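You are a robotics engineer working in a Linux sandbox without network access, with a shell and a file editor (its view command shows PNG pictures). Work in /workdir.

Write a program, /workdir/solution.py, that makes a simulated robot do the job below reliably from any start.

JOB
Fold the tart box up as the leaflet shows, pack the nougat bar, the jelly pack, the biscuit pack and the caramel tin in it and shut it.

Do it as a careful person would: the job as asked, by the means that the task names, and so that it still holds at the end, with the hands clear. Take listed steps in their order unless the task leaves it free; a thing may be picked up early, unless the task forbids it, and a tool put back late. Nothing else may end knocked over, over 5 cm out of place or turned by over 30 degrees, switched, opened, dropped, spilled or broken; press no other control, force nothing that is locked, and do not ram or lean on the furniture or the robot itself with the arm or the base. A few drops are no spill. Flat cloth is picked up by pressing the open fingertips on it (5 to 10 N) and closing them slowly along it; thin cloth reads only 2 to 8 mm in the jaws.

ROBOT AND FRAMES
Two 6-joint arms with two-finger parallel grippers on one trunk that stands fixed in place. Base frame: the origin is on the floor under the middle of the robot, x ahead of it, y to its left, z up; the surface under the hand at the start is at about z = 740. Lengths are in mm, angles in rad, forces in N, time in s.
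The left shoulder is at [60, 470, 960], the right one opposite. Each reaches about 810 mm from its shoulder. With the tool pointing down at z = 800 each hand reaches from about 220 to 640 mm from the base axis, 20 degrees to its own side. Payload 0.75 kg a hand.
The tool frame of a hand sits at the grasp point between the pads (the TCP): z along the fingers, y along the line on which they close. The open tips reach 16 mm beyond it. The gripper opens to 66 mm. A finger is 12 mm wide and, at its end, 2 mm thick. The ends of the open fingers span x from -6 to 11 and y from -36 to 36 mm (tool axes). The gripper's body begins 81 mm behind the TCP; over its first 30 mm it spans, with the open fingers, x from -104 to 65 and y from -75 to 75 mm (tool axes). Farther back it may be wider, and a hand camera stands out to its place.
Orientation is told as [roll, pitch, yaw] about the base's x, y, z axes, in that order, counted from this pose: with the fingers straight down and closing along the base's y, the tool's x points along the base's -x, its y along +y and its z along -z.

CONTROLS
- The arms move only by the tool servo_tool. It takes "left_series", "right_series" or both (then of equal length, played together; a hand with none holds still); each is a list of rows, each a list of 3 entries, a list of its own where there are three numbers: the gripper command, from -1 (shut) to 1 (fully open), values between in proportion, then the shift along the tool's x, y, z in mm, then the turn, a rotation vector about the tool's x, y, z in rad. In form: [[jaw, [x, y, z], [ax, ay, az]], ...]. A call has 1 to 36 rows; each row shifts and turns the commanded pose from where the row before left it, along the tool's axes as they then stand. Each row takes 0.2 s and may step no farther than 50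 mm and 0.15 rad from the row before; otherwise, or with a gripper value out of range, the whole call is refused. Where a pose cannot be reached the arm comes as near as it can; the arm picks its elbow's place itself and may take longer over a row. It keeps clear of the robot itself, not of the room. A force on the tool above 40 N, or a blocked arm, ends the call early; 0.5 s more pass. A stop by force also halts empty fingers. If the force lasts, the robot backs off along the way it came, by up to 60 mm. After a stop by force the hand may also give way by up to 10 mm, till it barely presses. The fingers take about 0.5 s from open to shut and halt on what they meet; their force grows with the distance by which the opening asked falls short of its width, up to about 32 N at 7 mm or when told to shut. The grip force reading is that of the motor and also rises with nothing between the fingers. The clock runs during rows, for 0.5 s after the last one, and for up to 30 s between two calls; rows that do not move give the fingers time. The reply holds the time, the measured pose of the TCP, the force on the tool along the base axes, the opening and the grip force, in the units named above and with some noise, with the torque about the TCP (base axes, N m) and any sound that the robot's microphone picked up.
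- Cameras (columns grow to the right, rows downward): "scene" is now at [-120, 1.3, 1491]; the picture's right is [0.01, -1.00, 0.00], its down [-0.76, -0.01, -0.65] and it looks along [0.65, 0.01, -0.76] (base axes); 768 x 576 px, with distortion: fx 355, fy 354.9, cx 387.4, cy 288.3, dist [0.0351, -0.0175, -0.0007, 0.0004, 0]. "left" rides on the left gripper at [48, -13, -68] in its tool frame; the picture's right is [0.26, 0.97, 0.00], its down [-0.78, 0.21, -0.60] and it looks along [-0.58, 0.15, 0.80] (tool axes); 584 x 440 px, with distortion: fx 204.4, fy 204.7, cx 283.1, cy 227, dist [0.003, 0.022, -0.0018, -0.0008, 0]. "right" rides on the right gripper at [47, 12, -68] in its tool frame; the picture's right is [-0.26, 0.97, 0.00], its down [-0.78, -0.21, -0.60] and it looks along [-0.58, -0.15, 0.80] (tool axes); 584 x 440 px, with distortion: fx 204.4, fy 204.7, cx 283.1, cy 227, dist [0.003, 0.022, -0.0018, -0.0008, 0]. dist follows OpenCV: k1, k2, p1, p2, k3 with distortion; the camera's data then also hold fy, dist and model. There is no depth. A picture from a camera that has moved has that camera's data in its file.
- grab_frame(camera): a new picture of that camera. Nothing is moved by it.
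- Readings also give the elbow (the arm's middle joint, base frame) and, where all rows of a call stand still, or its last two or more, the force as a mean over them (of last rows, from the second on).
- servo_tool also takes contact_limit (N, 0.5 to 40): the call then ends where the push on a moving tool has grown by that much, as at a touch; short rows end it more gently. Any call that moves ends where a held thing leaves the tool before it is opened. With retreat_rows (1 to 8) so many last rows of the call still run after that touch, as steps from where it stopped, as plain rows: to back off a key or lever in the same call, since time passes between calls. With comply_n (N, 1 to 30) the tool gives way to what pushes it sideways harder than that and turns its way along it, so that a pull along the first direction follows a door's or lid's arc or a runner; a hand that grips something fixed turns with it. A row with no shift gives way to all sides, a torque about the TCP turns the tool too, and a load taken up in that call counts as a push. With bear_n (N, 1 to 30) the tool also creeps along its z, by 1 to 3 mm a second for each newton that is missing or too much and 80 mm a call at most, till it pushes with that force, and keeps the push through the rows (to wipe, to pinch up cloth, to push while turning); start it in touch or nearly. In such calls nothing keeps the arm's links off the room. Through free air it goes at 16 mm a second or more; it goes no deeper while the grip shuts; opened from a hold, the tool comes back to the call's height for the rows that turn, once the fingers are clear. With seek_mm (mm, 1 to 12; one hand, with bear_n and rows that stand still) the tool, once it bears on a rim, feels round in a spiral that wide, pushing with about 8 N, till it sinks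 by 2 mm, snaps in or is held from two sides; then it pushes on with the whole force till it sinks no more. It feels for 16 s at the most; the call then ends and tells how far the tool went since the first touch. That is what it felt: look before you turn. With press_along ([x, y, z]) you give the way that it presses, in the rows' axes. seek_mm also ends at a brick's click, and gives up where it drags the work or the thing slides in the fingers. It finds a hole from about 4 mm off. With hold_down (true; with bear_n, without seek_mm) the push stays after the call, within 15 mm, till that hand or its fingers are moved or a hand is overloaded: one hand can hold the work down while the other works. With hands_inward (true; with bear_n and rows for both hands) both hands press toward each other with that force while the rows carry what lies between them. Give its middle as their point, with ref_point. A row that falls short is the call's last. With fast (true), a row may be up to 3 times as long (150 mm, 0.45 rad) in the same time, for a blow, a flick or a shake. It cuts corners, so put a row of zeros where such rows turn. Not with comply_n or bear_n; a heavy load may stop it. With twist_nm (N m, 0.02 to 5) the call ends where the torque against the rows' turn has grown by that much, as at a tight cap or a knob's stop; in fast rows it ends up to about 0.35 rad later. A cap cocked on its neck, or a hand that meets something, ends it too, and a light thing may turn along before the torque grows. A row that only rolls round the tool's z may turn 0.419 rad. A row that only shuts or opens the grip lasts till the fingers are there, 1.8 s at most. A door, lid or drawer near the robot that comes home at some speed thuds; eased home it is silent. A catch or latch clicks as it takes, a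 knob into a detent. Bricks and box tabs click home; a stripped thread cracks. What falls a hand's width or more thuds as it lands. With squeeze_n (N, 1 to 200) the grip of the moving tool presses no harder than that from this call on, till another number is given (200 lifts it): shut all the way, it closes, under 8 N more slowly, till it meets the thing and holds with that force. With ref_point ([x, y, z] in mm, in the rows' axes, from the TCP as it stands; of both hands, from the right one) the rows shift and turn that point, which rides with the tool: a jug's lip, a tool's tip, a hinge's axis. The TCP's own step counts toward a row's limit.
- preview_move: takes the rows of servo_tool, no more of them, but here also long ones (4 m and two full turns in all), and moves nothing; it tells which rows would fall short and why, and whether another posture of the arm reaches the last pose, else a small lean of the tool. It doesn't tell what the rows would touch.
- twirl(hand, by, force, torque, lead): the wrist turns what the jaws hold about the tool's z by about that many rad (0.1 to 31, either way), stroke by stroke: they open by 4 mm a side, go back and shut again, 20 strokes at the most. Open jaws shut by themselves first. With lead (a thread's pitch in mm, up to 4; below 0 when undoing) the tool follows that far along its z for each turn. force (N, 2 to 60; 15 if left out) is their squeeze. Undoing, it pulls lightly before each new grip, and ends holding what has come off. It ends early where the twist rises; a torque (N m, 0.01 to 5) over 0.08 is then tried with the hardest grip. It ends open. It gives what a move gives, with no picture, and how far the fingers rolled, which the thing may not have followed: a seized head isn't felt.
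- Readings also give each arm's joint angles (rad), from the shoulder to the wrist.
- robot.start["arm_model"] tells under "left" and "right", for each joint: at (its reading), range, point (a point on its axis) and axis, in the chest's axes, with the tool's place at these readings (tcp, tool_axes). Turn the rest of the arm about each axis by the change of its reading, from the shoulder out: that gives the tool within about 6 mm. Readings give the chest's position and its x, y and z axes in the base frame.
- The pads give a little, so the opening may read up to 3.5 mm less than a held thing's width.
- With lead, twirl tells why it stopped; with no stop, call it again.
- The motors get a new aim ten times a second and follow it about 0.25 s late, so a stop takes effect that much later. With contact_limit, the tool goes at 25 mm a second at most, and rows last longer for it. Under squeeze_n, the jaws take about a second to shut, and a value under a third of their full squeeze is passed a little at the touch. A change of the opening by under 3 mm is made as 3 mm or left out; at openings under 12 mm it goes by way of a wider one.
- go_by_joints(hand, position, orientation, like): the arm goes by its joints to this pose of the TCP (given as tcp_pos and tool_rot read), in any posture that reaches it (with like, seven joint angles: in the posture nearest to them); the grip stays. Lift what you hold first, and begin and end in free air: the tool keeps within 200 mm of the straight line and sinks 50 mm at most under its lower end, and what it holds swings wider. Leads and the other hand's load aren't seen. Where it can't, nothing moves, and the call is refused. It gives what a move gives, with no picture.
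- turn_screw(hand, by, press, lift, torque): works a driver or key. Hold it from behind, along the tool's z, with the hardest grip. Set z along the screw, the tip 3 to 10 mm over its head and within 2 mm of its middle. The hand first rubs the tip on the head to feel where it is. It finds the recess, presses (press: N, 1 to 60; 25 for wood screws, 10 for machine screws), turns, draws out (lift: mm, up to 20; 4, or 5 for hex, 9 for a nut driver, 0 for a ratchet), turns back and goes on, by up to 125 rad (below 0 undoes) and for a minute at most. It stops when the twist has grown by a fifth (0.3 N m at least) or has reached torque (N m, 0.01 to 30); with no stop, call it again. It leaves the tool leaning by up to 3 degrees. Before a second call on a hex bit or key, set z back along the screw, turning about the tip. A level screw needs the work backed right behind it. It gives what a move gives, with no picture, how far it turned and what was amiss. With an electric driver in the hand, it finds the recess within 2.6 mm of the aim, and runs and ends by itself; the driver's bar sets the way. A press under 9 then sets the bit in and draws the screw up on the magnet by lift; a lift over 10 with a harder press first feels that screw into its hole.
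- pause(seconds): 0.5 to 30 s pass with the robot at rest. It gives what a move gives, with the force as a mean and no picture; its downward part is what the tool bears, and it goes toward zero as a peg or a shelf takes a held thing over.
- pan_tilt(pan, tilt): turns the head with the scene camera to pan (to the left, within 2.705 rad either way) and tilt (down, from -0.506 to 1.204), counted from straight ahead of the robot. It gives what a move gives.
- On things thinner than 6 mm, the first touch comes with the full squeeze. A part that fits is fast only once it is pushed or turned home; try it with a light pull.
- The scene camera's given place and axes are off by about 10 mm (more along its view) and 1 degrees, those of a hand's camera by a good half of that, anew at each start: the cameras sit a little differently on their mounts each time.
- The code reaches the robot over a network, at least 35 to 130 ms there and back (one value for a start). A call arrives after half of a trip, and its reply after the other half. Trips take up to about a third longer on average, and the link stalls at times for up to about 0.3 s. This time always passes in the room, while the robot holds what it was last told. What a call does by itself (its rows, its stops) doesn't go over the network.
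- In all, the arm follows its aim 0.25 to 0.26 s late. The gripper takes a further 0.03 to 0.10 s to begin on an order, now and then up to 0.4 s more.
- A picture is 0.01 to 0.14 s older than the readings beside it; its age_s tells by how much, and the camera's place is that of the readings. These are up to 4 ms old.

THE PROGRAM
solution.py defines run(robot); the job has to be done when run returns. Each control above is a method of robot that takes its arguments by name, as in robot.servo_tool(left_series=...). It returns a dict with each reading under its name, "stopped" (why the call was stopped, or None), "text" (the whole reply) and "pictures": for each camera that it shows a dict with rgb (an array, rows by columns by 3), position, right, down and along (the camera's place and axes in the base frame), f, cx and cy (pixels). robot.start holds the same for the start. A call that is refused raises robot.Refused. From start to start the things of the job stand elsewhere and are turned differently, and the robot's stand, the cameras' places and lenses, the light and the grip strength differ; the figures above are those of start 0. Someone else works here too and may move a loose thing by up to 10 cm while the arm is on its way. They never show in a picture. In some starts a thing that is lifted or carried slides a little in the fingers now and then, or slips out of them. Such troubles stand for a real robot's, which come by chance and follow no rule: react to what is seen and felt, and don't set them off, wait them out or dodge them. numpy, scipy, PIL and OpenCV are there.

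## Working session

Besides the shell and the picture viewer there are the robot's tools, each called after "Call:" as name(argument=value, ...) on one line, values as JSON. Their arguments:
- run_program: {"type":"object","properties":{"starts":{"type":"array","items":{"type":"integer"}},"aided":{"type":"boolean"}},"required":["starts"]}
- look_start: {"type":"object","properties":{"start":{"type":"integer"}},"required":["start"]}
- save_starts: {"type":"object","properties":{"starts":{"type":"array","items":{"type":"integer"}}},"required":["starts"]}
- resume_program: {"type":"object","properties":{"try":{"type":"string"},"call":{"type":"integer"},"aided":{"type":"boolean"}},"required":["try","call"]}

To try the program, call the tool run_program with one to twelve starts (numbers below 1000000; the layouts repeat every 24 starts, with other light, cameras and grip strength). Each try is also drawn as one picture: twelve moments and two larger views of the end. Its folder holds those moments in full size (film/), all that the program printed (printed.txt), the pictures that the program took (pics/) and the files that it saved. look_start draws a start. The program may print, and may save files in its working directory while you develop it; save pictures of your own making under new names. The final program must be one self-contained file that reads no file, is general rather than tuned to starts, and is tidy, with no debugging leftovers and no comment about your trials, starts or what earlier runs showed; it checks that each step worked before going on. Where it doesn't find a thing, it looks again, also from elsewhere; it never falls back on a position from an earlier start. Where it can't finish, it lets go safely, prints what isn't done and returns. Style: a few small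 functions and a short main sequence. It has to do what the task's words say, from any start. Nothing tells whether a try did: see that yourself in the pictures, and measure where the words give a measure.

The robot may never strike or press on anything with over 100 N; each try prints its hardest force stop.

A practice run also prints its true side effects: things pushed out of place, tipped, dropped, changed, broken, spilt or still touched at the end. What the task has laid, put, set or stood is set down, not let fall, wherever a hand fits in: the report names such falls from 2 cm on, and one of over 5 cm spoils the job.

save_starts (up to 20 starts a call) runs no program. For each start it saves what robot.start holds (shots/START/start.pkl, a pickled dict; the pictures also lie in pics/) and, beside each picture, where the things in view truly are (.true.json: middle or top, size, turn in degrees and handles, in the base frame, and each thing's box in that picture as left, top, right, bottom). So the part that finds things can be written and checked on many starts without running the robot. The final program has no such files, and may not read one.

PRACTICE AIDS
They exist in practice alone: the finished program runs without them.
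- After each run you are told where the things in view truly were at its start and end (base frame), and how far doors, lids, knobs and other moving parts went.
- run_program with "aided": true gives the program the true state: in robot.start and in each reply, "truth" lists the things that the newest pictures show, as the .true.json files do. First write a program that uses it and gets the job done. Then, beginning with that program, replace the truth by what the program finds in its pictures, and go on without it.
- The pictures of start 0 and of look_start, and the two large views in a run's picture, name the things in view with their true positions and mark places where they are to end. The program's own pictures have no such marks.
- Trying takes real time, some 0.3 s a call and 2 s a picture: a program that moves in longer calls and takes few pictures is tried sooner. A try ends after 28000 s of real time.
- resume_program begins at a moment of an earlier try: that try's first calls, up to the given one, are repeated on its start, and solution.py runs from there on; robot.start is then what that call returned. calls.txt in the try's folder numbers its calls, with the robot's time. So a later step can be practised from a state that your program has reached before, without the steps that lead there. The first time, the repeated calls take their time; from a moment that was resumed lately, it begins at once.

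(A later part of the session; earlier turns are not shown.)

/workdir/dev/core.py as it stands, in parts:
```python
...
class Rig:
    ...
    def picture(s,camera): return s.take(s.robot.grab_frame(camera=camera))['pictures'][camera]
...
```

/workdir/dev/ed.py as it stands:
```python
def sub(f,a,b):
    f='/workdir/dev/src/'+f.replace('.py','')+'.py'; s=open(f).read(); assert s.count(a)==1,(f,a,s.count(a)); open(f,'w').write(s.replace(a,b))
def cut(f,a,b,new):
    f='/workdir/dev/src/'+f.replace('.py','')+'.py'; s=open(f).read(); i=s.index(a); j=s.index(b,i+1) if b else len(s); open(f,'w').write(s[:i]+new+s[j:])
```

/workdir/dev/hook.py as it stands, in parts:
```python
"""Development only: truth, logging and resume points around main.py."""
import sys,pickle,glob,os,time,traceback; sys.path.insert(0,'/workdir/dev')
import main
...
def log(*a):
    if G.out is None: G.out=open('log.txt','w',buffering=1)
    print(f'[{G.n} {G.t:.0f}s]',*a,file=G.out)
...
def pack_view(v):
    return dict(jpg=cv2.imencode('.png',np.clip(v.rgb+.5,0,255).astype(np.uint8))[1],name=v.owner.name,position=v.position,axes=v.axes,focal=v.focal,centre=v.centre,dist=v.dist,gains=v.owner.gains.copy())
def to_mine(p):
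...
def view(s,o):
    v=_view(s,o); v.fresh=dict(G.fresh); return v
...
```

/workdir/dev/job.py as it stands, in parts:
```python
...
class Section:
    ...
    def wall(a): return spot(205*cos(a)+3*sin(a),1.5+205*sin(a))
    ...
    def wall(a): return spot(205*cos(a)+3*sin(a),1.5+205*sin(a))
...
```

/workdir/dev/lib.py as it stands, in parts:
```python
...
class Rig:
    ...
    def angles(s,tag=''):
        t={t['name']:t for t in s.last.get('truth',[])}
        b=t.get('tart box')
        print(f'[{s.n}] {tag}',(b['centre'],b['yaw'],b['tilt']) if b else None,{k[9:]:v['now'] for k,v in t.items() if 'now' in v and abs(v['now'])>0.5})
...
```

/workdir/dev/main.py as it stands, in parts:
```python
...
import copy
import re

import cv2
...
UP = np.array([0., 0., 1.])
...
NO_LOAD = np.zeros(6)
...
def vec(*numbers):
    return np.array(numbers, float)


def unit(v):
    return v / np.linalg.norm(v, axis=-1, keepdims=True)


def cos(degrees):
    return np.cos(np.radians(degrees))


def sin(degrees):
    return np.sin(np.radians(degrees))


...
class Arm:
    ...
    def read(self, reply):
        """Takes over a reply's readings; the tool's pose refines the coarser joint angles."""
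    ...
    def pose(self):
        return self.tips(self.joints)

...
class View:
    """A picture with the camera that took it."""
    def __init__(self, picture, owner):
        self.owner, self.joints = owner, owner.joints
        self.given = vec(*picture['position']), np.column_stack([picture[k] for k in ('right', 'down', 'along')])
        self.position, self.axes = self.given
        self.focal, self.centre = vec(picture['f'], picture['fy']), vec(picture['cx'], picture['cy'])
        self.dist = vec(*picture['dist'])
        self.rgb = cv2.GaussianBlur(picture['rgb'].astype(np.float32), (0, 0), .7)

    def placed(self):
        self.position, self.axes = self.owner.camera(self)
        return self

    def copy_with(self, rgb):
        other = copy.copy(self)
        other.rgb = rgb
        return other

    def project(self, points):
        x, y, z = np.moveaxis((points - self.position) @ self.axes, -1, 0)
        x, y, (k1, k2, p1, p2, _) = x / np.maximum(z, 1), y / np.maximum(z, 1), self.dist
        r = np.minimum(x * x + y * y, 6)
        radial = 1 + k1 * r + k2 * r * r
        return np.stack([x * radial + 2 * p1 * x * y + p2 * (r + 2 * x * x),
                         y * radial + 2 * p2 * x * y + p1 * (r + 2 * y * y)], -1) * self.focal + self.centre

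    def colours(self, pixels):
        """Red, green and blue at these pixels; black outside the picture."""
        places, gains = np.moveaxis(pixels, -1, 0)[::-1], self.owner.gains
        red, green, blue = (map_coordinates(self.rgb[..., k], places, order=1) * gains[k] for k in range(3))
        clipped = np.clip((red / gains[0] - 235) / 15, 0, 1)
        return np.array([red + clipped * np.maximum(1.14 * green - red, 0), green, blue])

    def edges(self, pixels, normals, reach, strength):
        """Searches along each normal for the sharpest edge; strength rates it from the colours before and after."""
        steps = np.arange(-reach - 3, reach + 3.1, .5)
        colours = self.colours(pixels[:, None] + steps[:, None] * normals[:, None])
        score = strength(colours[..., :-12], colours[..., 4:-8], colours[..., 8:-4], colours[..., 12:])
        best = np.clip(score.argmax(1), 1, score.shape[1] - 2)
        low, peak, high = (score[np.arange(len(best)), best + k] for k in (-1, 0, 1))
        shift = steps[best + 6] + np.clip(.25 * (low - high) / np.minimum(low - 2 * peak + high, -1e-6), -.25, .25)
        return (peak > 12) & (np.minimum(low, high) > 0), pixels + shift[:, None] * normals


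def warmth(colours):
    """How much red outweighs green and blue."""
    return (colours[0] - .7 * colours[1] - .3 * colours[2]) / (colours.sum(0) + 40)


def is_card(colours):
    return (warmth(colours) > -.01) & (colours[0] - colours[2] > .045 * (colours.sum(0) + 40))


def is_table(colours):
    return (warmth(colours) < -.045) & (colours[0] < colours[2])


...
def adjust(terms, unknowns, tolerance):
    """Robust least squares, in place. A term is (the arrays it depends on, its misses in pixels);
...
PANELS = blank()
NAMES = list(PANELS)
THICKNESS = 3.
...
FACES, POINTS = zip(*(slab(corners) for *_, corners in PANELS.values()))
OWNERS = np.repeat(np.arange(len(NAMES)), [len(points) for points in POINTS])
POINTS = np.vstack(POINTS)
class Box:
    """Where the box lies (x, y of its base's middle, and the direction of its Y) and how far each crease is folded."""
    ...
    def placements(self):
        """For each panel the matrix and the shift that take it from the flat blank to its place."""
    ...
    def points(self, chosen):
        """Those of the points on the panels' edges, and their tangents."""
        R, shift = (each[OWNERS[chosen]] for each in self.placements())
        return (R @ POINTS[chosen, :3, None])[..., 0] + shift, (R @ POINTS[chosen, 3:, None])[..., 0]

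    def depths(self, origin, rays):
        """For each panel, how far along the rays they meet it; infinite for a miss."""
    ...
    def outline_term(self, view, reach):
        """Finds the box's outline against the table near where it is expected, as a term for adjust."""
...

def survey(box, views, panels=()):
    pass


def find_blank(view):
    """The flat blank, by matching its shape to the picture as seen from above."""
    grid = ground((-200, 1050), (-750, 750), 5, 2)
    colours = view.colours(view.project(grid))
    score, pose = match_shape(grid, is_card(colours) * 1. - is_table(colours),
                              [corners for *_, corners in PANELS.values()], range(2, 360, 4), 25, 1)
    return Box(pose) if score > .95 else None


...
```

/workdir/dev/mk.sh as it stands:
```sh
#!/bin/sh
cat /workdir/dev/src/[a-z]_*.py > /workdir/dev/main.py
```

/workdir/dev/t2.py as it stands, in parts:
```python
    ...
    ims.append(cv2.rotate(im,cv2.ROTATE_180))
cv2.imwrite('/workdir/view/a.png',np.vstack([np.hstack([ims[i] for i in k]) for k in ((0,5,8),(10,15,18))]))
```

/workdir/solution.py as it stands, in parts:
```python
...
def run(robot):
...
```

```bash
cd /workdir/dev; cat > sv.py <<'E'
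"""Offline bench for survey."""
import sys,glob,pickle,os; sys.path.insert(0,'/workdir/dev')
import hook
from hook import *
class Own:
    def __init__(s,name,gains): s.name,s.gains,s.errors=name,gains,np.zeros(6)
    def camera(s,v): return v.given
def load(f):
    d=pickle.load(open(f,'rb')); vs=[]
    for p in d['views']:
        v=View.__new__(View); v.rgb=cv2.imdecode(p['jpg'],1).astype(np.float32); v.owner=Own(p['name'],p['gains']); v.given=p['position'],p['axes']
        v.position,v.axes=v.given; v.focal,v.centre,v.dist=p['focal'],p['centre'],p['dist']; vs.append(v)
    d['vs']=vs; d['f']=f.split('/runs/')[1].replace('_start','s').replace('/look','_')[:-4]; return d
def mk(pose,angles): b=Box(pose); b.angles[:]=angles; return b
def draw(v,box,scale=1,crop=None,col=(255,0,0),img=None):
    im=np.clip(v.rgb*v.owner.gains,0,255).astype(np.uint8) if img is None else img
    if scale!=1 and img is None: im=cv2.resize(im,None,fx=scale,fy=scale,interpolation=cv2.INTER_CUBIC)
    if box is not None:
        p,_=box.points(slice(None)); vis=box.depths(v.position,p-v.position).min(0)>.985
        for x,y in (v.project(p[vis])+.5)*scale-.5:
            if 0<=x<im.shape[1]-1 and 0<=y<im.shape[0]-1: im[int(y+.5),int(x+.5)]=col
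    return im
def cropped(v,box,size=(400,300),overlay=True,other=None):
    p,_=box.points(slice(None)); px=v.project(p); lo=np.maximum(px.min(0)-12,0); hi=np.minimum(px.max(0)+12,v.rgb.shape[1::-1])
    s=min(size[0]/(hi-lo)[0],size[1]/(hi-lo)[1]); im=draw(v,box if overlay else None,s)
    if other is not None: im=draw(v,other,s,col=(0,0,255),img=im)
    im=im[int(lo[1]*s):,int(lo[0]*s):][:size[1],:size[0]]; out=np.zeros((size[1],size[0],3),np.uint8); out[:im.shape[0],:im.shape[1]]=im; return out
def sheet(ims,cols,labels=None):
    for im,l in zip(ims,labels or []): cv2.putText(im,l,(3,12),0,.42,(255,255,0),1)
    ims=ims+[ims[0]*0]*(-len(ims)%cols)
    if os.path.exists('/workdir/view/a.png'): os.remove('/workdir/view/a.png')
    cv2.imwrite('/workdir/view/a.png',np.vstack([np.hstack(ims[i:i+cols]) for i in range(0,len(ims),cols)])[...,::-1])
def files(pat): return sorted(glob.glob(f'/workdir/runs/{pat}'))
E
python3 - <<'E'
from sv import *
fs=files('105_start3/look*.pkl'); ims=[];L=[]
print([(f[-7:-4],'+'.join(''.join(w[0] for w in p.split()) for p in pickle.load(open(f,'rb'))['panels'])) for f in fs])
for k in (1,4,9,11,12,13):
    d=load(fs[k]); b=mk(d['pose'],d['angles'])
    for v in d['vs']: ims.append(cropped(v,b,overlay=False)); L.append(d['f']+' '+','.join(d['panels']))
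sheet(ims,4,L)
E
```

```text
[('151', ''), ('164', 'ns'), ('174', 'ns'), ('184', 'ns'), ('195', 'ns'), ('208', 'fs'), ('218', 'fs'), ('229', 'fs'), ('236', 'ns+fs'), ('252', 'ns'), ('264', 'fs'), ('273', 'ns+fs'), ('281', 'ffe+fs'), ('289', 'nfe+ns'), ('296', ''), ('304', 'fbe+fs'), ('312', 'nbe+ns'), ('319', 'ns+fs'), ('332', 'iw'), ('341', 'ns+fs'), ('355', 'fw+wt+iw'), ('361', 'fw+wt+iw'), ('368', ''), ('381', 'nw'), ('391', 'nw'), ('402', 'nw'), ('412', 'nw'), ('425', 'fw'), ('435', 'fw'), ('446', 'fw'), ('455', 'fw'), ('468', 'f'), ('478', 'f'), ('489', 'f'), ('507', ''), ('522', ''), ('537', ''), ('552', ''), ('555', ''), ('560', 'f'), ('573', 'f+bw+l'), ('586', 'f+bw+l'), ('599', 'f+bw+l'), ('606', 'l+bw'), ('612', 'f'), ('625', 'bw+l'), ('645', 'l+bw'), ('652', 'l+bw')]
```

View /workdir/view/a.png

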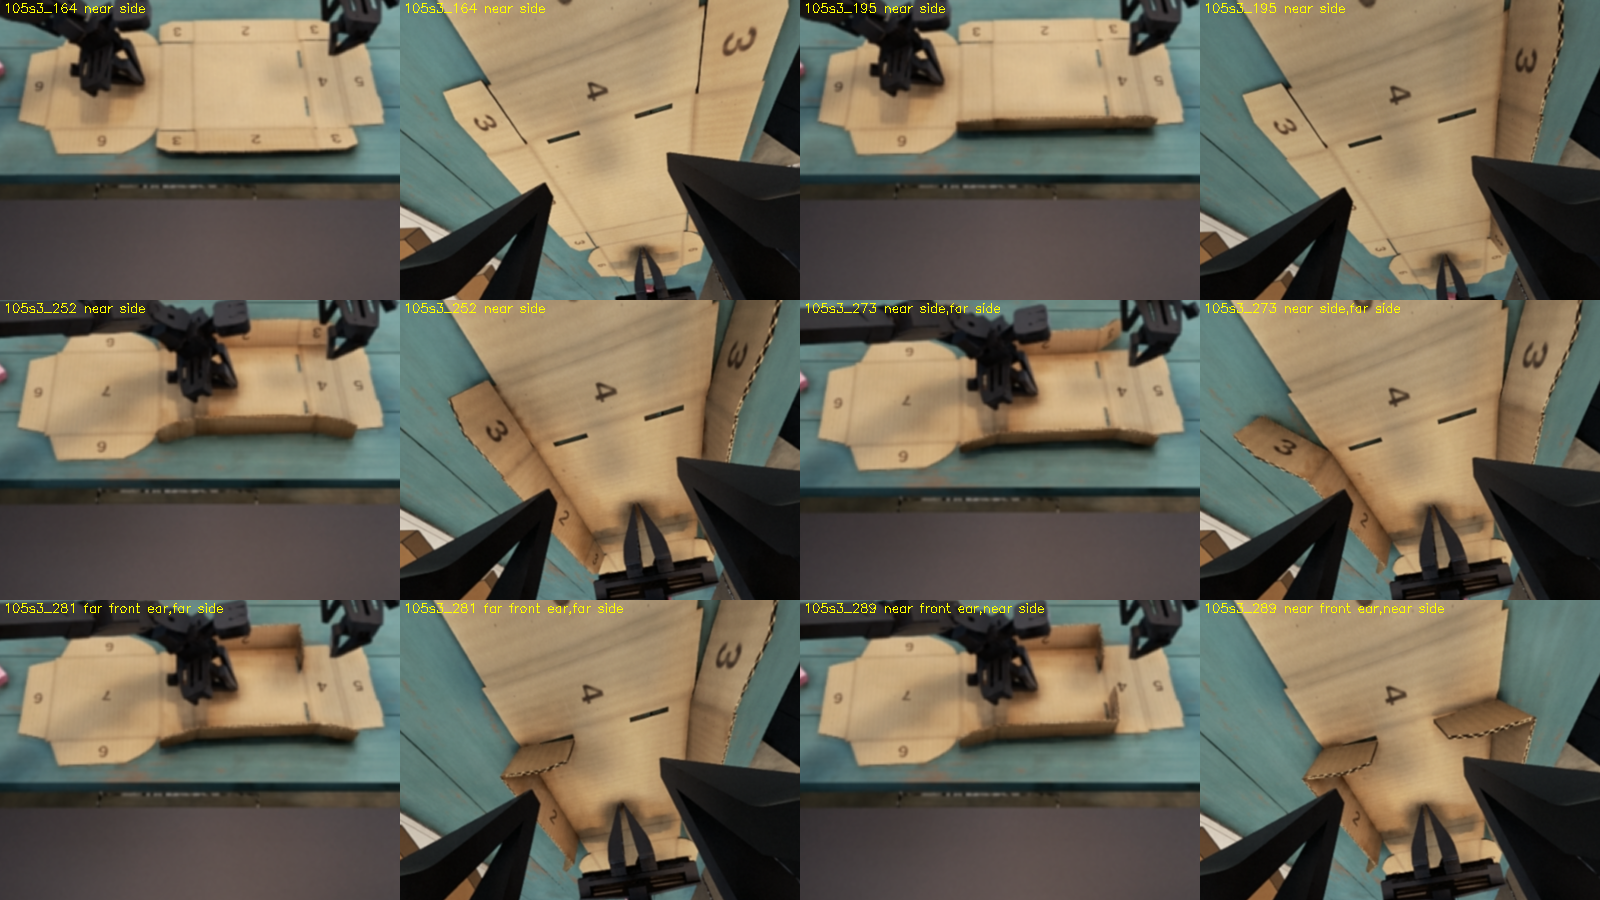

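```bash
cd /workdir/dev; python3 - <<'E'
from sv import *
ims=[];L=[]
for f in ('3/look312','3/look332','7/look340','3/look361','3/look455','3/look489','3/look573','3/look625','3/look645','3/look652'):
    d=load('/workdir/runs/105_start'+f+'.pkl'); b=mk(d['pose'],d['angles'])
    for v in d['vs']: ims.append(cropped(v,b,(360,240),overlay=False)); L.append(d['f']+' '+','.join(d['panels']))
sheet(ims,4,L)
E
```

```text
(no output)
```

View /workdir/view/a.png

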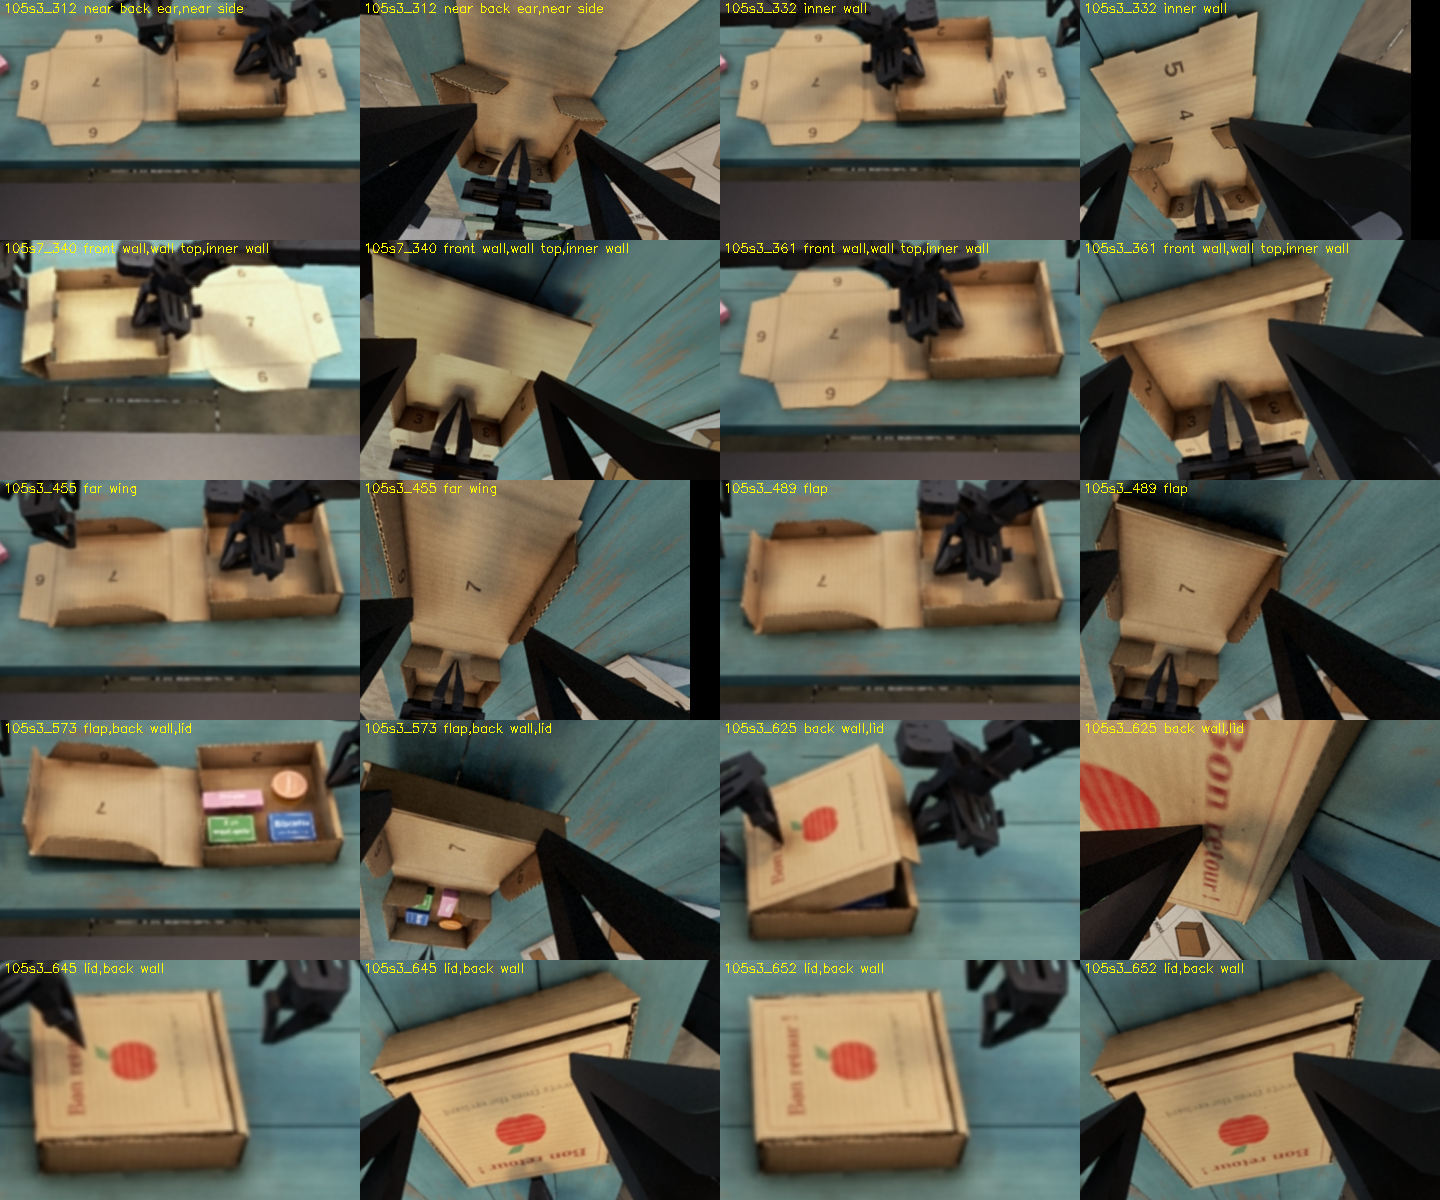

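```bash
cd /workdir/dev; python3 - <<'E'
from sv import *
ims=[];L=[]
def cls(v):
    c=v.colours(np.stack(np.meshgrid(np.arange(v.rgb.shape[1]),np.arange(v.rgb.shape[0])),-1)*1.)
    im=np.zeros(v.rgb.shape,np.float32); im[is_card(c)]=(220,160,60); im[is_table(c)]=(0,110,160); w=v.copy_with(im/v.owner.gains); return w
import random
for f in ('7/look213','7/look340','7/look217','2/look344','3/look573','5/look301','3/look625','5/look287','2/look330'):
    fs=files('105_start'+f+'.pkl')
    if not fs: continue
    d=load(fs[0]); b=mk(d['pose'],d['angles'])
    for v in d['vs']: ims.append(cropped(cls(v),b,(360,240))); L.append(d['f']+' '+','.join(d['panels']))
sheet(ims,4,L)
E
```

```text
(no output)
```

View /workdir/view/a.png

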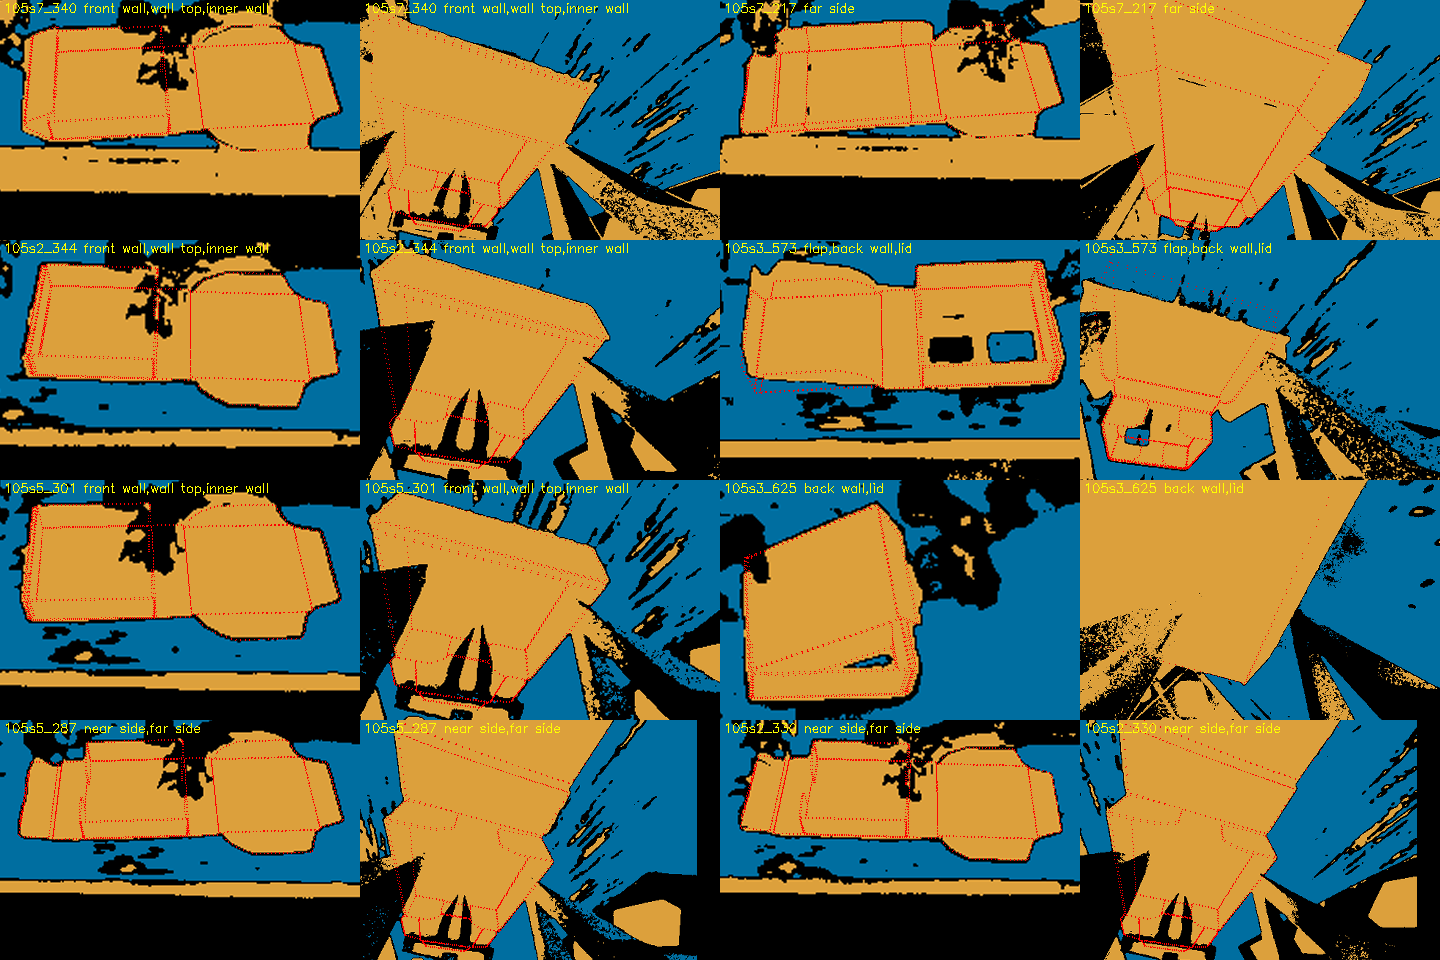

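```bash
cd /workdir/dev; python3 - <<'E'
from ed import *
cut('c_see',"        self.focal, self.centre = ","    def placed(",'''        self.focal, self.centre = vec(picture['f'], picture['fy']), vec(picture['cx'], picture['cy'])
        self.rgb = cv2.GaussianBlur(self.undistorted(picture['rgb'], picture['dist']), (0, 0), .6)

    def undistorted(self, rgb, distortion):
        lens = np.vstack([np.c_[np.diag(self.focal), self.centre], UP])
        return cv2.undistort(rgb.astype(np.float32), lens, vec(*distortion))

''')
cut('c_see',"    def project(","    def edges(",'''    def project(self, points):
        local = (points - self.position) @ self.axes
        return local[..., :2] / np.maximum(local[..., 2:], 1) * self.focal + self.centre

    def colours(self, pixels=None):
        """Red, green and blue, everywhere or at these pixels; black outside the picture."""
        planes, gains = np.moveaxis(self.rgb, -1, 0), self.owner.gains
        red, green, blue = (gain * (plane if pixels is None else sample(plane, pixels)) for plane, gain in zip(planes, gains))
        clipped = np.clip((red / gains[0] - 235) / 15, 0, 1)
        return np.array([red + clipped * np.maximum(1.14 * green - red, 0), green, blue])

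''')
sub('c_see','def warmth(colours):','''def sample(plane, pixels):
    return map_coordinates(plane, np.moveaxis(pixels, -1, 0)[::-1], order=1)


def warmth(colours):''')
sub('d_card','''OWNERS = np''','''CORNERS = [np.array([(x, y, z) for x, y in corners for z in (0, THICKNESS)]) for *_, corners in PANELS.values()]
OWNERS = np''')
cut('d_card','def survey(','def find_blank(','''class Evidence:
    """What a picture tells of the box: where there is card and where table, and where edges run. The dark hands
    and the floor beyond the table tell nothing."""

    def __init__(self, view):
        self.view, colours = view, view.colours()
        table = np.uint8(is_table(colours))
        level = np.percentile(colours[1][table > 0], 60) if table.any() else 100
        clear = cv2.morphologyEx(table * (colours[1] > .4 * level), cv2.MORPH_OPEN, np.ones((7, 7)))
        top, lit = np.zeros_like(table), colours[0] > P.dark * level
        if clear.any():
            cv2.fillConvexPoly(top, cv2.convexHull(cv2.findNonZero(clear)), 1)
        self.card = np.float32(is_card(colours) * lit * top) - table
        known = cv2.erode(table | lit, np.ones((5, 5)))
        self.slopes = [[known * slope for slope in np.gradient(plane)[::-1]]
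                       for plane in (np.log(colours[0] + 20), P.warm * warmth(colours))]

    def cover(self, box):
        """How many more pixels of card than of table the box's shape covers."""
        shape = np.zeros(self.card.shape, np.uint8)
        for corners, R, shift in zip(CORNERS, *box.placements()):
            pixels = np.int32(self.view.project(corners @ R.T + shift) * 16)
            cv2.fillConvexPoly(shape, cv2.convexHull(pixels), 1, shift=4)
        return cv2.mean(self.card, shape)[0] * cv2.countNonZero(shape)

    def sharpness(self, box, chosen):
        """How well the picture shows those edges of the box that face it, weighted by their length in pixels."""
        points, tangents = box.points(chosen)
        visible = box.depths(self.view.position, points - self.view.position).min(0) > .995
        pixels = self.view.project(points[visible])
        along = self.view.project((points + tangents * 6)[visible]) - pixels + 1e-9
        normals = unit(along)[:, ::-1] * (1, -1)
        slope = np.hypot(*[sample(x, pixels) * normals[:, 0] + sample(y, pixels) * normals[:, 1] for x, y in self.slopes])
        return np.minimum(slope / P.sat, 1) @ np.minimum(np.linalg.norm(along, axis=1), 12)


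class P:
    dark, warm, sat, edge = .4, 3, .12, 3


def family(panel):
    """A panel and all that hang on it."""
    return [panel] + [member for name in NAMES if PANELS[name][0] == panel for member in family(name)]


def best_of(array, candidates, score):
    """Sets an array to the candidate with the highest score."""
    def rated(candidate):
        array[:] = candidate
        return score()
    array[:] = max(candidates, key=rated)


def survey(box, views, panels=()):
    """Fits the box's pose and the angles of these panels to the pictures: roughly by its shape, then by its edges."""
    evidence, numbers = [Evidence(view) for view in views], [NAMES.index(panel) for panel in panels]

    def cover():
        return sum(each.cover(box) for each in evidence)

    def folds(which, *choices):
        candidates = np.tile(box.angles, (np.prod([len(angles) for angles in choices], dtype=int), 1))
        candidates[:, which] = list(itertools.product(*choices))
        candidates[:, NAMES.index('wall top')] = np.clip(candidates[:, NAMES.index('inner wall')] * 1.3 - 35, 0, 85)
        return candidates

    def fit_pose(steps):
        for step in steps:
            for _ in range(6):
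                before = box.pose.copy()
                best_of(box.pose, before + np.vstack([NO_LOAD[:3], np.eye(3), -np.eye(3)]) * (step, step, step / 3),
                        lambda: evidence[0].cover(box))
                if (box.pose == before).all():
                    break

    def refine():
        for reach in (4, 2):
            adjust([box.outline_term(views[0], reach)], [(box.pose, box.pose.copy(), vec(5, 5, 2))], .7)

    best_of(box.angles, folds(numbers[:2], *[np.arange(0, 100, 15)] * len(numbers[:2])), cover)
    fit_pose((16, 8, 4, 2))
    for _ in range(2):
        refine()
        for panel, number in zip(panels, numbers):
            chosen = np.isin(OWNERS, [NAMES.index(member) for member in family(panel)])
            for angles in (np.arange(-50 if 'ear' in panel else 0, 112, 2.5), None):
                angles = box[panel] + np.arange(-2, 2.1, .5) if angles is None else angles
                best_of(box.angles, folds([number], angles), lambda: cover() + P.edge * sum(each.sharpness(box, chosen) for each in evidence))


''')
sub('a_base','import re\n','import itertools\nimport re\n')
E
sh mk.sh
python3 - <<'E'
s=open('sv.py').read()
s=s.replace("p['dist']; vs.append(v)","p['dist']; v.rgb=v.undistorted(v.rgb,v.dist) if v.dist is not None else v.rgb; vs.append(v)")
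s+='''
SH=lambda k:''.join(w[0] for w in k.split())+('W' if 'wing' in k else '')
def one(f,remap=None):
    d=load(f); b=mk(*d['before']); P_=list(d['panels'])
    if 'wall top' in P_: P_=['front wall','inner wall']
    if len(P_)==3: P_=['back wall','lid']
    for n in NAMES:
        if n not in P_ and 'ear' in n: b[n]=d['angles'][NAMES.index(n)]
    t=time.process_time(); main.survey(b,d['vs'],P_); t=time.process_time()-t
    e=b.pose-d['pose']; A=[(SH(n),d['angles'][NAMES.index(n)],b[n],d['fresh'][NAMES.index(n)]) for n in P_]
    return d['f'],e,A,t,b,d['tilt']
def bench(fs,tol=3,ptol=1.8):
    from multiprocessing import Pool
    with Pool(2) as p: R=p.map(one,fs)
    for f,e,A,t,b,tilt in R:
        if abs(e[:2]).max()>ptol or abs(e[2])>.8 or any(abs(a-g)>tol for _,a,g,_ in A): print(f,e,' '.join(f"{n}{'=' if fr else '~'}{a:.0f}>{g:.0f}" for n,a,g,fr in A),'tilt' if tilt else '')
    E=np.array([r[1] for r in R]); print(len(R),'pose rms',np.sqrt((E**2).mean(0)).round(2),'angle med %.1f'%np.median([abs(a-g) for r in R for _,a,g,_ in r[2]]),'t %.1f'%np.mean([r[3] for r in R]))
    return R
'''
open('sv.py','w').write(s)
s=open('hook.py').read()
s=s.replace("dist=v.dist,","dist=None,")
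open('hook.py','w').write(s)
E
export OMP_NUM_THREADS=1 OPENBLAS_NUM_THREADS=1; time python3 -c "
from sv import *
cv2.setNumThreads(1)
bench(files('105_start[37]/look*.pkl'))"
```

```text
105s3_174 [-0.1  0.1 -0. ] ns~27>30 
105s3_218 [-1.6  0.1 -0.2] fs~32>43 
105s3_229 [-3.7  0.1 -0.6] fs~70>60 
105s3_273 [-1.   0.1 -0.2] ns=75>76 fs=83>78 
105s3_355 [-0.3  0.4 -0.4] fw=90>89 iw=105>51 
105s3_361 [-0.2  0.4 -0.5] fw=89>90 iw=90>50 
105s3_381 [-0.3  0.3 -0.1] nwW~22>26 
105s3_425 [-0.9  0.5 -0.1] fwW~25>38 
105s3_435 [0.4 0.7 0.2] fwW=54>49 
105s3_573 [1.2 1.7 0.2] bw~-0>0 l=-1>15 
105s3_586 [-0.6 -0.4 -0.3] bw~-0>14 l=-1>-0 
105s3_599 [-0.1  1.   1.3] bw~-0>0 l=-2>14 
105s3_606 [2.6 0.4 1.8] l~-2>14 bw=10>0 
105s3_625 [-3.3  1.3 -0.2] bw=90>90 l=60>60 
105s3_645 [-1.5  0.   1.2] l=92>88 bw=88>90 
105s3_652 [-1.8  0.   0.6] l=92>88 bw=88>90 
105s7_150 [-0.8  0.2 -0.1] ns~19>10 
105s7_196 [ 1.2  0.3 -0.5] fs~19>50 
105s7_206 [ 0.6  0.3 -0.5] fs~30>44 
105s7_217 [-2.  -0.  -0.1] fs~70>66 
105s7_249 [-2.2  0.   0.4] fs=94>88 
105s7_258 [-4.2 -0.2  0.7] ns=74>79 fs=82>74 
105s7_266 [-3.4 -0.1  0.6] ffe=89>28 fs=82>76 
105s7_304 [-1.1 -0.3  0.4] ns=78>80 fs=78>75 
105s7_317 [0.2 0.3 0.1] iw=8>12 
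105s7_326 [-2.   0.1  0.4] ns=89>90 fs=88>84 
105s7_340 [-1.  -0.8  0.7] fw=51>50 iw=63>56 
105s7_352 [-1.4 -1.1 -0. ] fw=51>50 iw=61>56 
105s7_371 [-3.  28.5 -4.3] fw=14>48 iw=43>46 
71 pose rms [1.3 3.4 0.7] angle med 2.2 t 0.6
real	0m22.383s
user	0m41.403s
sys	0m0.814s
```

```bash
cd /workdir/dev; export OMP_NUM_THREADS=1 OPENBLAS_NUM_THREADS=1; cat > t6.py <<'E'
from sv import *
cv2.setNumThreads(1)
def f(fn):
    d=load(fn); out=[]
    for vs in ([d['vs'][0]],d['vs'][1:],d['vs']):
        if not vs: out.append(np.zeros(3)); continue
        b=mk(d['pose'],d['angles'])
        for reach in (4,2): m=adjust([b.outline_term(v,reach) for v in vs],[(b.pose,b.pose.copy(),vec(5,5,2))],.7)
        out.append(b.pose-d['pose'])
    return d['f'],out
from multiprocessing import Pool
for s in '2357':
    R=Pool(2).map(f,files(f'105_start{s}/look*.pkl'))
    for k in range(0,len(R),8):
        E=np.array([r[1] for r in R[k:k+8]]); print(R[k][0],' | '.join(f'{np.median(E[:,j],0)}{abs(E[:,j]).max(0)}' for j in range(3)))
E
python3 t6.py | sed 's/  */ /g'
```

```text
105s2_139 [-0.5 -0. 0.1][1.1 0.2 0.4] | [-0.2 0.4 0. ][1.3 1. 0.2] | [-0.1 0.3 0.1][1.1 0.8 0.2]
105s2_227 [ 0.8 -0.2 0.1][1.3 0.4 0.2] | [0.3 0. 0.1][1.3 0.8 0.2] | [ 0.2 -0.3 0.1][1. 0.8 0.2]
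105s2_301 [ 0.1 -0. -0.1][1. 0.4 0.3] | [-0.2 0.5 -0.1][1.1 1.3 0.4] | [-0.1 0. -0.1][0.9 0.3 0.3]
105s2_376 [-0.3 0.4 -0.2][0.9 0.6 0.2] | [ 0.9 0.1 -0.1][1.3 0.7 0.3] | [ 0.7 0.1 -0.1][1.3 0.4 0.2]
105s2_463 [-0.4 -1.4 -0.3][0.9 1.8 0.4] | [ 0. -0.4 0. ][1.7 2.1 0.5] | [-0.1 -1.5 -0.3][1.4 2.2 0.4]
105s2_555 [-0.6 -0. -0.1][0.9 1.7 0.3] | [0.1 0.1 0. ][1.5 2.1 0.4] | [-0.3 -0.2 -0.1][0.9 2.1 0.5]
105s2_647 [-0.6 0. -0.1][0.6 0. 0.1] | [-0. -0.5 0.1][0. 0.5 0.1] | [-0.6 -0.5 -0. ][0.6 0.5 0. ]
105s3_151 [-0.2 0.2 -0. ][0.5 0.3 0.1] | [ 0.1 0.4 -0. ][0.7 0.8 0.1] | [-0. 0.3 0. ][0.5 0.7 0.1]
105s3_236 [-0.1 0.2 -0. ][0.7 0.3 0.1] | [0.1 0.7 0.1][1.1 1.7 0.2] | [0.1 0.4 0.1][0.8 0.9 0.2]
105s3_312 [ 0.1 0.4 -0.1][0.5 0.7 0.4] | [ 0.7 0.1 -0.2][1.3 1.3 0.4] | [ 0.2 0.5 -0.2][1.2 1. 0.4]
105s3_391 [0.2 0.2 0. ][0.5 0.7 0.6] | [ 0.4 0.1 -0.2][1.3 1.3 0.3] | [ 0.3 0.1 -0.1][1. 0.9 0.5]
105s3_478 [ 0.2 -0.8 -0.4][0.7 1.4 0.7] | [ 0.3 0. -0. ][1.3 1.4 0.4] | [ 0.2 -0.3 -0.3][1. 0.9 0.6]
105s3_573 [-0.5 -0.4 -0.1][1.3 0.9 0.7] | [0.5 0.1 0. ][1.7 1.1 0.3] | [ 0.6 -0.5 0.1][1.4 1.3 0.7]
105s5_109 [-0.4 -0.4 -0. ][1. 0.6 0.1] | [-0.6 -0.1 -0.1][1.2 0.9 0.2] | [-0.5 -0.2 -0.1][1. 0.5 0.1]
105s5_197 [-0.4 -0.4 0. ][1. 0.6 0.1] | [-0.2 -0.5 -0. ][1. 1.1 0.1] | [-0.3 -0.5 0. ][0.9 0.8 0.2]
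105s5_265 [-0.3 -0.1 0.1][1.1 0.6 0.5] | [-0.1 0. 0.1][0.8 1.1 0.4] | [-0.3 -0.1 0. ][1. 0.7 0.5]
105s5_348 [-0.6 -0.2 -0. ][1.8 0.6 0.1] | [ 0.5 -0.4 -0.1][2.2 1.6 0.4] | [ 0.2 -0.4 -0.1][0.8 0.8 0.3]
105s5_434 [-1. 0.3 -0.3][1. 0.7 0.3] | [0. 0. 0.][0.6 1.1 0.7] | [-1. 0.3 -0.3][1. 0.7 0.3]
105s5_529 [-1. 0.3 -0.3][1. 0.3 0.3] | [0. 0. 0.][0. 0. 0.] | [-1. 0.3 -0.3][1. 0.3 0.3]
105s7_137 [-0.7 0.2 -0.2][1.4 0.4 0.5] | [ 0.6 1.2 -0.1][1.5 1.8 0.2] | [ 0.4 1. -0. ][1.1 1.5 0.2]
105s7_224 [-0.6 -0.1 0. ][1.5 0.4 0.3] | [1.2 0.3 0. ][2.1 1.8 0.2] | [ 1.1 0.4 -0.1][1.9 0.7 0.2]
105s7_297 [-0.2 -0.1 0. ][0.8 2.2 0.5] | [ 0.8 0.5 -0. ][2. 1.9 0.7] | [ 1. -0.1 -0. ][2. 2.1 0.6]
```

```bash
cd /workdir/dev; python3 - <<'E'
from ed import *
sub('d_card','''        known = cv2.erode(table | lit, np.ones((5, 5)))
        self.slopes = [[known * slope''','''        self.known = np.float32(cv2.erode(table | lit, np.ones((5, 5))))
        self.slopes = [[self.known * slope''')
sub('d_card','''        return np.minimum(slope / P.sat, 1) @''','''        return (np.minimum(slope / P.sat, 1) - P.base * sample(self.known, pixels)) @''')
sub('d_card','dark, warm, sat, edge = .4, 3, .12, 3','dark, warm, sat, edge, base = .4, 3, .12, 3, .3')
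cut('d_card','    def refine():','def find_blank(','''    def refine(*reaches):
        spreads = 4. * ((box.angles != 0) & (np.array(NAMES) != 'wall top'))
        unknowns = [(box.pose, box.pose.copy(), vec(5, 5, 2)), (box.angles, box.angles.copy(), spreads)]
        for reach in reaches:
            adjust([box.outline_term(view, reach * (1 if view is views[0] else 2)) for view in views], unknowns, .7)

    best_of(box.angles, folds(numbers[:2], *[np.arange(0, 100, 15)] * len(numbers[:2])), cover)
    fit_pose((16, 8, 4, 2))
    for _ in range(2):
        refine(3, 2)
        for panel, number in zip(panels, numbers):
            chosen = np.isin(OWNERS, [NAMES.index(member) for member in family(panel)])
            for angles in (np.arange(-50 if 'ear' in panel else 0, 112, 2.5), None):
                angles = box[panel] + np.arange(-2, 2.1, .5) if angles is None else angles
                best_of(box.angles, folds([number], angles), lambda: cover() + P.edge * sum(each.sharpness(box, chosen) for each in evidence))
    refine(1.5)


''')
sub('d_card',"lambda: evidence[0].cover(box))","cover)")
E
sh mk.sh; export OMP_NUM_THREADS=1 OPENBLAS_NUM_THREADS=1; time python3 -c "
from sv import *
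cv2.setNumThreads(1)
bench(files('105_start*/look*.pkl'),4,2.3)"
```

```text
105s2_209 [-0.3  0.2  0.1] fs~34>47 
105s2_356 [ 0.3 -0.4 -0.3] fw=90>88 iw=86>96 
105s2_420 [ 2.  -0.8 -0.3] fwW~17>54 
105s2_430 [ 1.2 -0.1 -0.1] fwW~35>45 
105s2_568 [-1.  -4.2  0.1] bw~-0>0 l=-1>15 
105s2_581 [-1.   7.   0.4] bw~-0>-1 l=-1>17 
105s2_594 [-0.9 -5.2  0.2] bw~-0>-1 l=-2>13 
105s2_601 [ 0.3 -1.9  0.3] l~-2>11 bw=10>0 
105s2_620 [-4.  -0.   0.3] bw=90>91 l=61>60 
105s2_647 [-0.7  1.1 -1.1] l=92>88 bw=88>89 
105s3_218 [-0.4  0.3 -0. ] fs~32>42 
105s3_355 [ 0.6  0.5 -0.3] fw=90>88 iw=105>88 
105s3_361 [ 0.9  0.5 -0.3] fw=89>89 iw=90>103 
105s3_425 [ 0.1  1.3 -0. ] fwW~25>39 
105s3_573 [0.5 1.8 0.3] bw~-0>0 l=-1>16 
105s3_586 [0.9 0.4 0.1] bw~-0>14 l=-1>0 
105s3_599 [ 3.  -0.8  1. ] bw~-0>-0 l=-2>13 
105s3_606 [ 2.  -0.1  0.5] l~-2>11 bw=10>0 
105s5_166 [-0.8 -0.1 -0. ] fs~32>41 
105s5_301 [-0.2  0.   0.6] fw=90>90 iw=107>94 
105s5_380 [ 0.8 -0.5 -0.1] fwW~40>49 
105s7_196 [ 5.3  2.8 -0.8] fs~19>64 
105s7_206 [-0.7  1.3 -0.2] fs~30>43 
105s7_217 [-2.3 -0.4  0.3] fs~70>63 
105s7_340 [ 0.6 -1.   0.6] fw=51>50 iw=63>58 
105s7_352 [ 0.4 -1.1 -0.4] fw=51>50 iw=61>57 
105s7_371 [-1.9 44.9 -1.7] fw=14>87 iw=43>62 
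161 pose rms [1.  3.7 0.3] angle med 1.3 t 0.6
real	0m57.525s
user	1m44.372s
sys	0m1.549s
```

```bash
cd /workdir/dev; python3 - <<'E'
from ed import *
cut('d_card','class P:','def find_blank(','''class P:
    dark, warm, sat, edge, base = .4, 3, .12, 3, .3


def family(panel):
    """A panel and all that hang on it."""
    return [panel] + [member for name in NAMES if PANELS[name][0] == panel for member in family(name)]


def best_of(array, candidates, score):
    """Sets an array to the candidate with the highest score."""
    def rated(candidate):
        array[:] = candidate
        return score()
    array[:] = max(candidates, key=rated)


def foldings(box, panels, angles):
    """The box's angles with every choice for these panels. The narrow wall top goes along with the inner wall."""
    choices = np.array(list(itertools.product(angles, repeat=len(panels))))
    candidates = np.tile(box.angles, (len(choices), 1))
    candidates[:, [NAMES.index(panel) for panel in panels]] = choices
    candidates[:, NAMES.index('wall top')] = np.clip(candidates[:, NAMES.index('inner wall')] * 1.3 - 35, 0, 85)
    return candidates


def fit_shape(box, evidence, panels, fold_first):
    """A copy of the box, folded and shifted in turn so that it covers the card in the pictures, and its score."""
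    box = copy.deepcopy(box)

    def cover():
        return sum(each.cover(box) for each in evidence)

    for fold, grid in ((fold_first, 15), (True, 6)):
        if fold:
            best_of(box.angles, foldings(box, panels[:2], range(0, 97, grid)), cover)
        for step in (24, 12, 6, 3):
            for _ in range(8):
                before = box.pose.copy()
                best_of(box.pose, before + np.vstack([np.zeros(3), np.eye(3), -np.eye(3)]) * (step, step, step / 3), cover)
                if (box.pose == before).all():
                    break
    return cover(), box


def fit_outline(box, views, panels, reaches):
    loose = [name in panels or box[name] != 0 and name != 'wall top' for name in NAMES]
    unknowns = [(box.pose, box.pose.copy(), vec(5, 5, 2)), (box.angles, box.angles.copy(), 4 * vec(*loose))]
    for reach in reaches:
        adjust([box.outline_term(view, reach * (1 if view.owner.name == 'scene' else 2)) for view in views], unknowns, .7)


def survey(box, views, panels=()):
    """Fits the box's pose and the angles of these panels to the pictures: roughly by its shape, then by its edges."""
    evidence = [Evidence(view) for view in views]
    _, rough = max((fit_shape(box, evidence, panels, first) for first in (True, False)), key=lambda fit: fit[0])
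    box.pose[:], box.angles[:] = rough.pose, rough.angles
    for _ in range(2):
        fit_outline(box, views, panels, (3, 2))
        for panel in panels:
            chosen = np.isin(OWNERS, [NAMES.index(member) for member in family(panel)])
            best_of(box.angles, foldings(box, [panel], np.arange(-50 if 'ear' in panel else -2, 112, 1.5)),
                    lambda: sum(each.cover(box) + P.edge * each.sharpness(box, chosen) for each in evidence))
    fit_outline(box, views, panels, (1.5,))


''')
s=open('sv.py').read()
s=s.replace("    t=time.process_time(); main","    if G.__dict__.get('kick'):\n        r=np.random.default_rng(int(f[-7:-4])); a=r.uniform(0,360); b.pose+=vec(cos(a)*G.kick,sin(a)*G.kick,r.uniform(-1,1)*G.kick/6)\n    t=time.process_time(); main")
open('sv.py','w').write(s)
E
sh mk.sh; export OMP_NUM_THREADS=1 OPENBLAS_NUM_THREADS=1; time python3 -c "
from sv import *
cv2.setNumThreads(1)
fs=[f for f in files('105_start*/look*.pkl') if not (lambda d:len(d['panels'])==1 and d['panels'][0] in ('far side','far wing') and 10<d['angles'][NAMES.index(d['panels'][0])]<60)(pickle.load(open(f,'rb')))]
bench(fs,4,2.3); G.kick=100; bench(fs[::2],20,6)"
```

```text
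105s2_162 [-0.2  0.5 -0. ] ns~33>38 
105s2_356 [ 0.4 -0.4 -0.3] fw=90>88 iw=86>97 
105s2_568 [ 0.2 -1.7 -0.1] bw~-0>12 l=-1>0 
105s2_581 [ 0.3 -1.1  0.1] bw~-0>13 l=-1>1 
105s2_594 [-0.2 -2.1  0. ] bw~-0>10 l=-2>-2 
105s2_601 [ 1.6 -1.3  0. ] l~-2>11 bw=10>-0 
105s2_620 [-2.  -3.7 90.7] bw=90>46 l=61>-2 
105s2_640 [-1.5 -0.4 -0.9] l=92>90 bw=88>89 
105s3_355 [ 0.6  0.5 -0.3] fw=90>88 iw=105>86 
105s3_381 [-0.7  0.4 -0.2] nwW~22>26 
105s3_573 [ 0.8 -1.1  0.3] bw~-0>12 l=-1>1 
105s3_586 [ 0.7 -0.2 -0.1] bw~-0>9 l=-1>7 
105s3_599 [ 2.6 -1.5  1.1] bw~-0>6 l=-2>5 
105s3_606 [1.6 0.2 0.4] l~-2>11 bw=10>-0 
105s3_625 [-4.2  0.2  0.6] bw=90>90 l=60>60 
105s3_645 [-0.4 -1.8  0.3] l=92>96 bw=88>83 
105s5_301 [-0.2  0.   0.6] fw=90>90 iw=107>94 
105s7_217 [-2.4 -0.4  0.3] fs~70>63 
105s7_340 [ 2.5 -0.6  0.2] fw=51>49 iw=63>61 
105s7_371 [-1.5 32.8 -1.7] fw=14>56 iw=43>42 
147 pose rms [0.9 2.8 7.5] angle med 1.4 t 1.2
105s2_253 [-16.6  68.9   9.5] fs=93>90 
105s2_270 [-22.1  26.9   7.9] ffe=92>-2 fs=82>78 
105s2_344 [ -6.8 -98.1   0.3] fw=90>8 iw=99>7 
105s2_376 [-25.9  -9.9   5.4] nwW~21>14 
105s2_397 [-8.7  1.9  4.2] nwW=76>54 
105s2_463 [ -1.2 -34.   -0. ] f=22>76 
105s2_581 [  34.2 -159.   -64.8] bw~-0>10 l=-1>63 
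105s2_647 [-0.9  0.  -1.2] l=92>90 bw=88>89 
105s3_468 [ 7.8 -1.8  1.9] f=23>14 
105s3_560 [-0.6  0.5 -1. ] f=78>79 
105s3_586 [ -0.7 -25.7  -2.9] bw~-0>2 l=-1>6 
105s3_625 [-2.4 -1.5  1. ] bw=90>90 l=60>60 
105s5_337 [13.4 -2.7 -3.4] nwW~46>49 
105s7_137 [  7.9 -33.7 -15.1]  
105s7_340 [  0.6 -82.8  -1.7] fw=51>5 iw=63>8 
105s7_371 [-214.4  104.8   62.4] fw=14>84 iw=43>88 
74 pose rms [25.8 28.8 10.8] angle med 1.6 t 1.2
real	2m23.187s
user	4m22.740s
sys	0m1.943s
```

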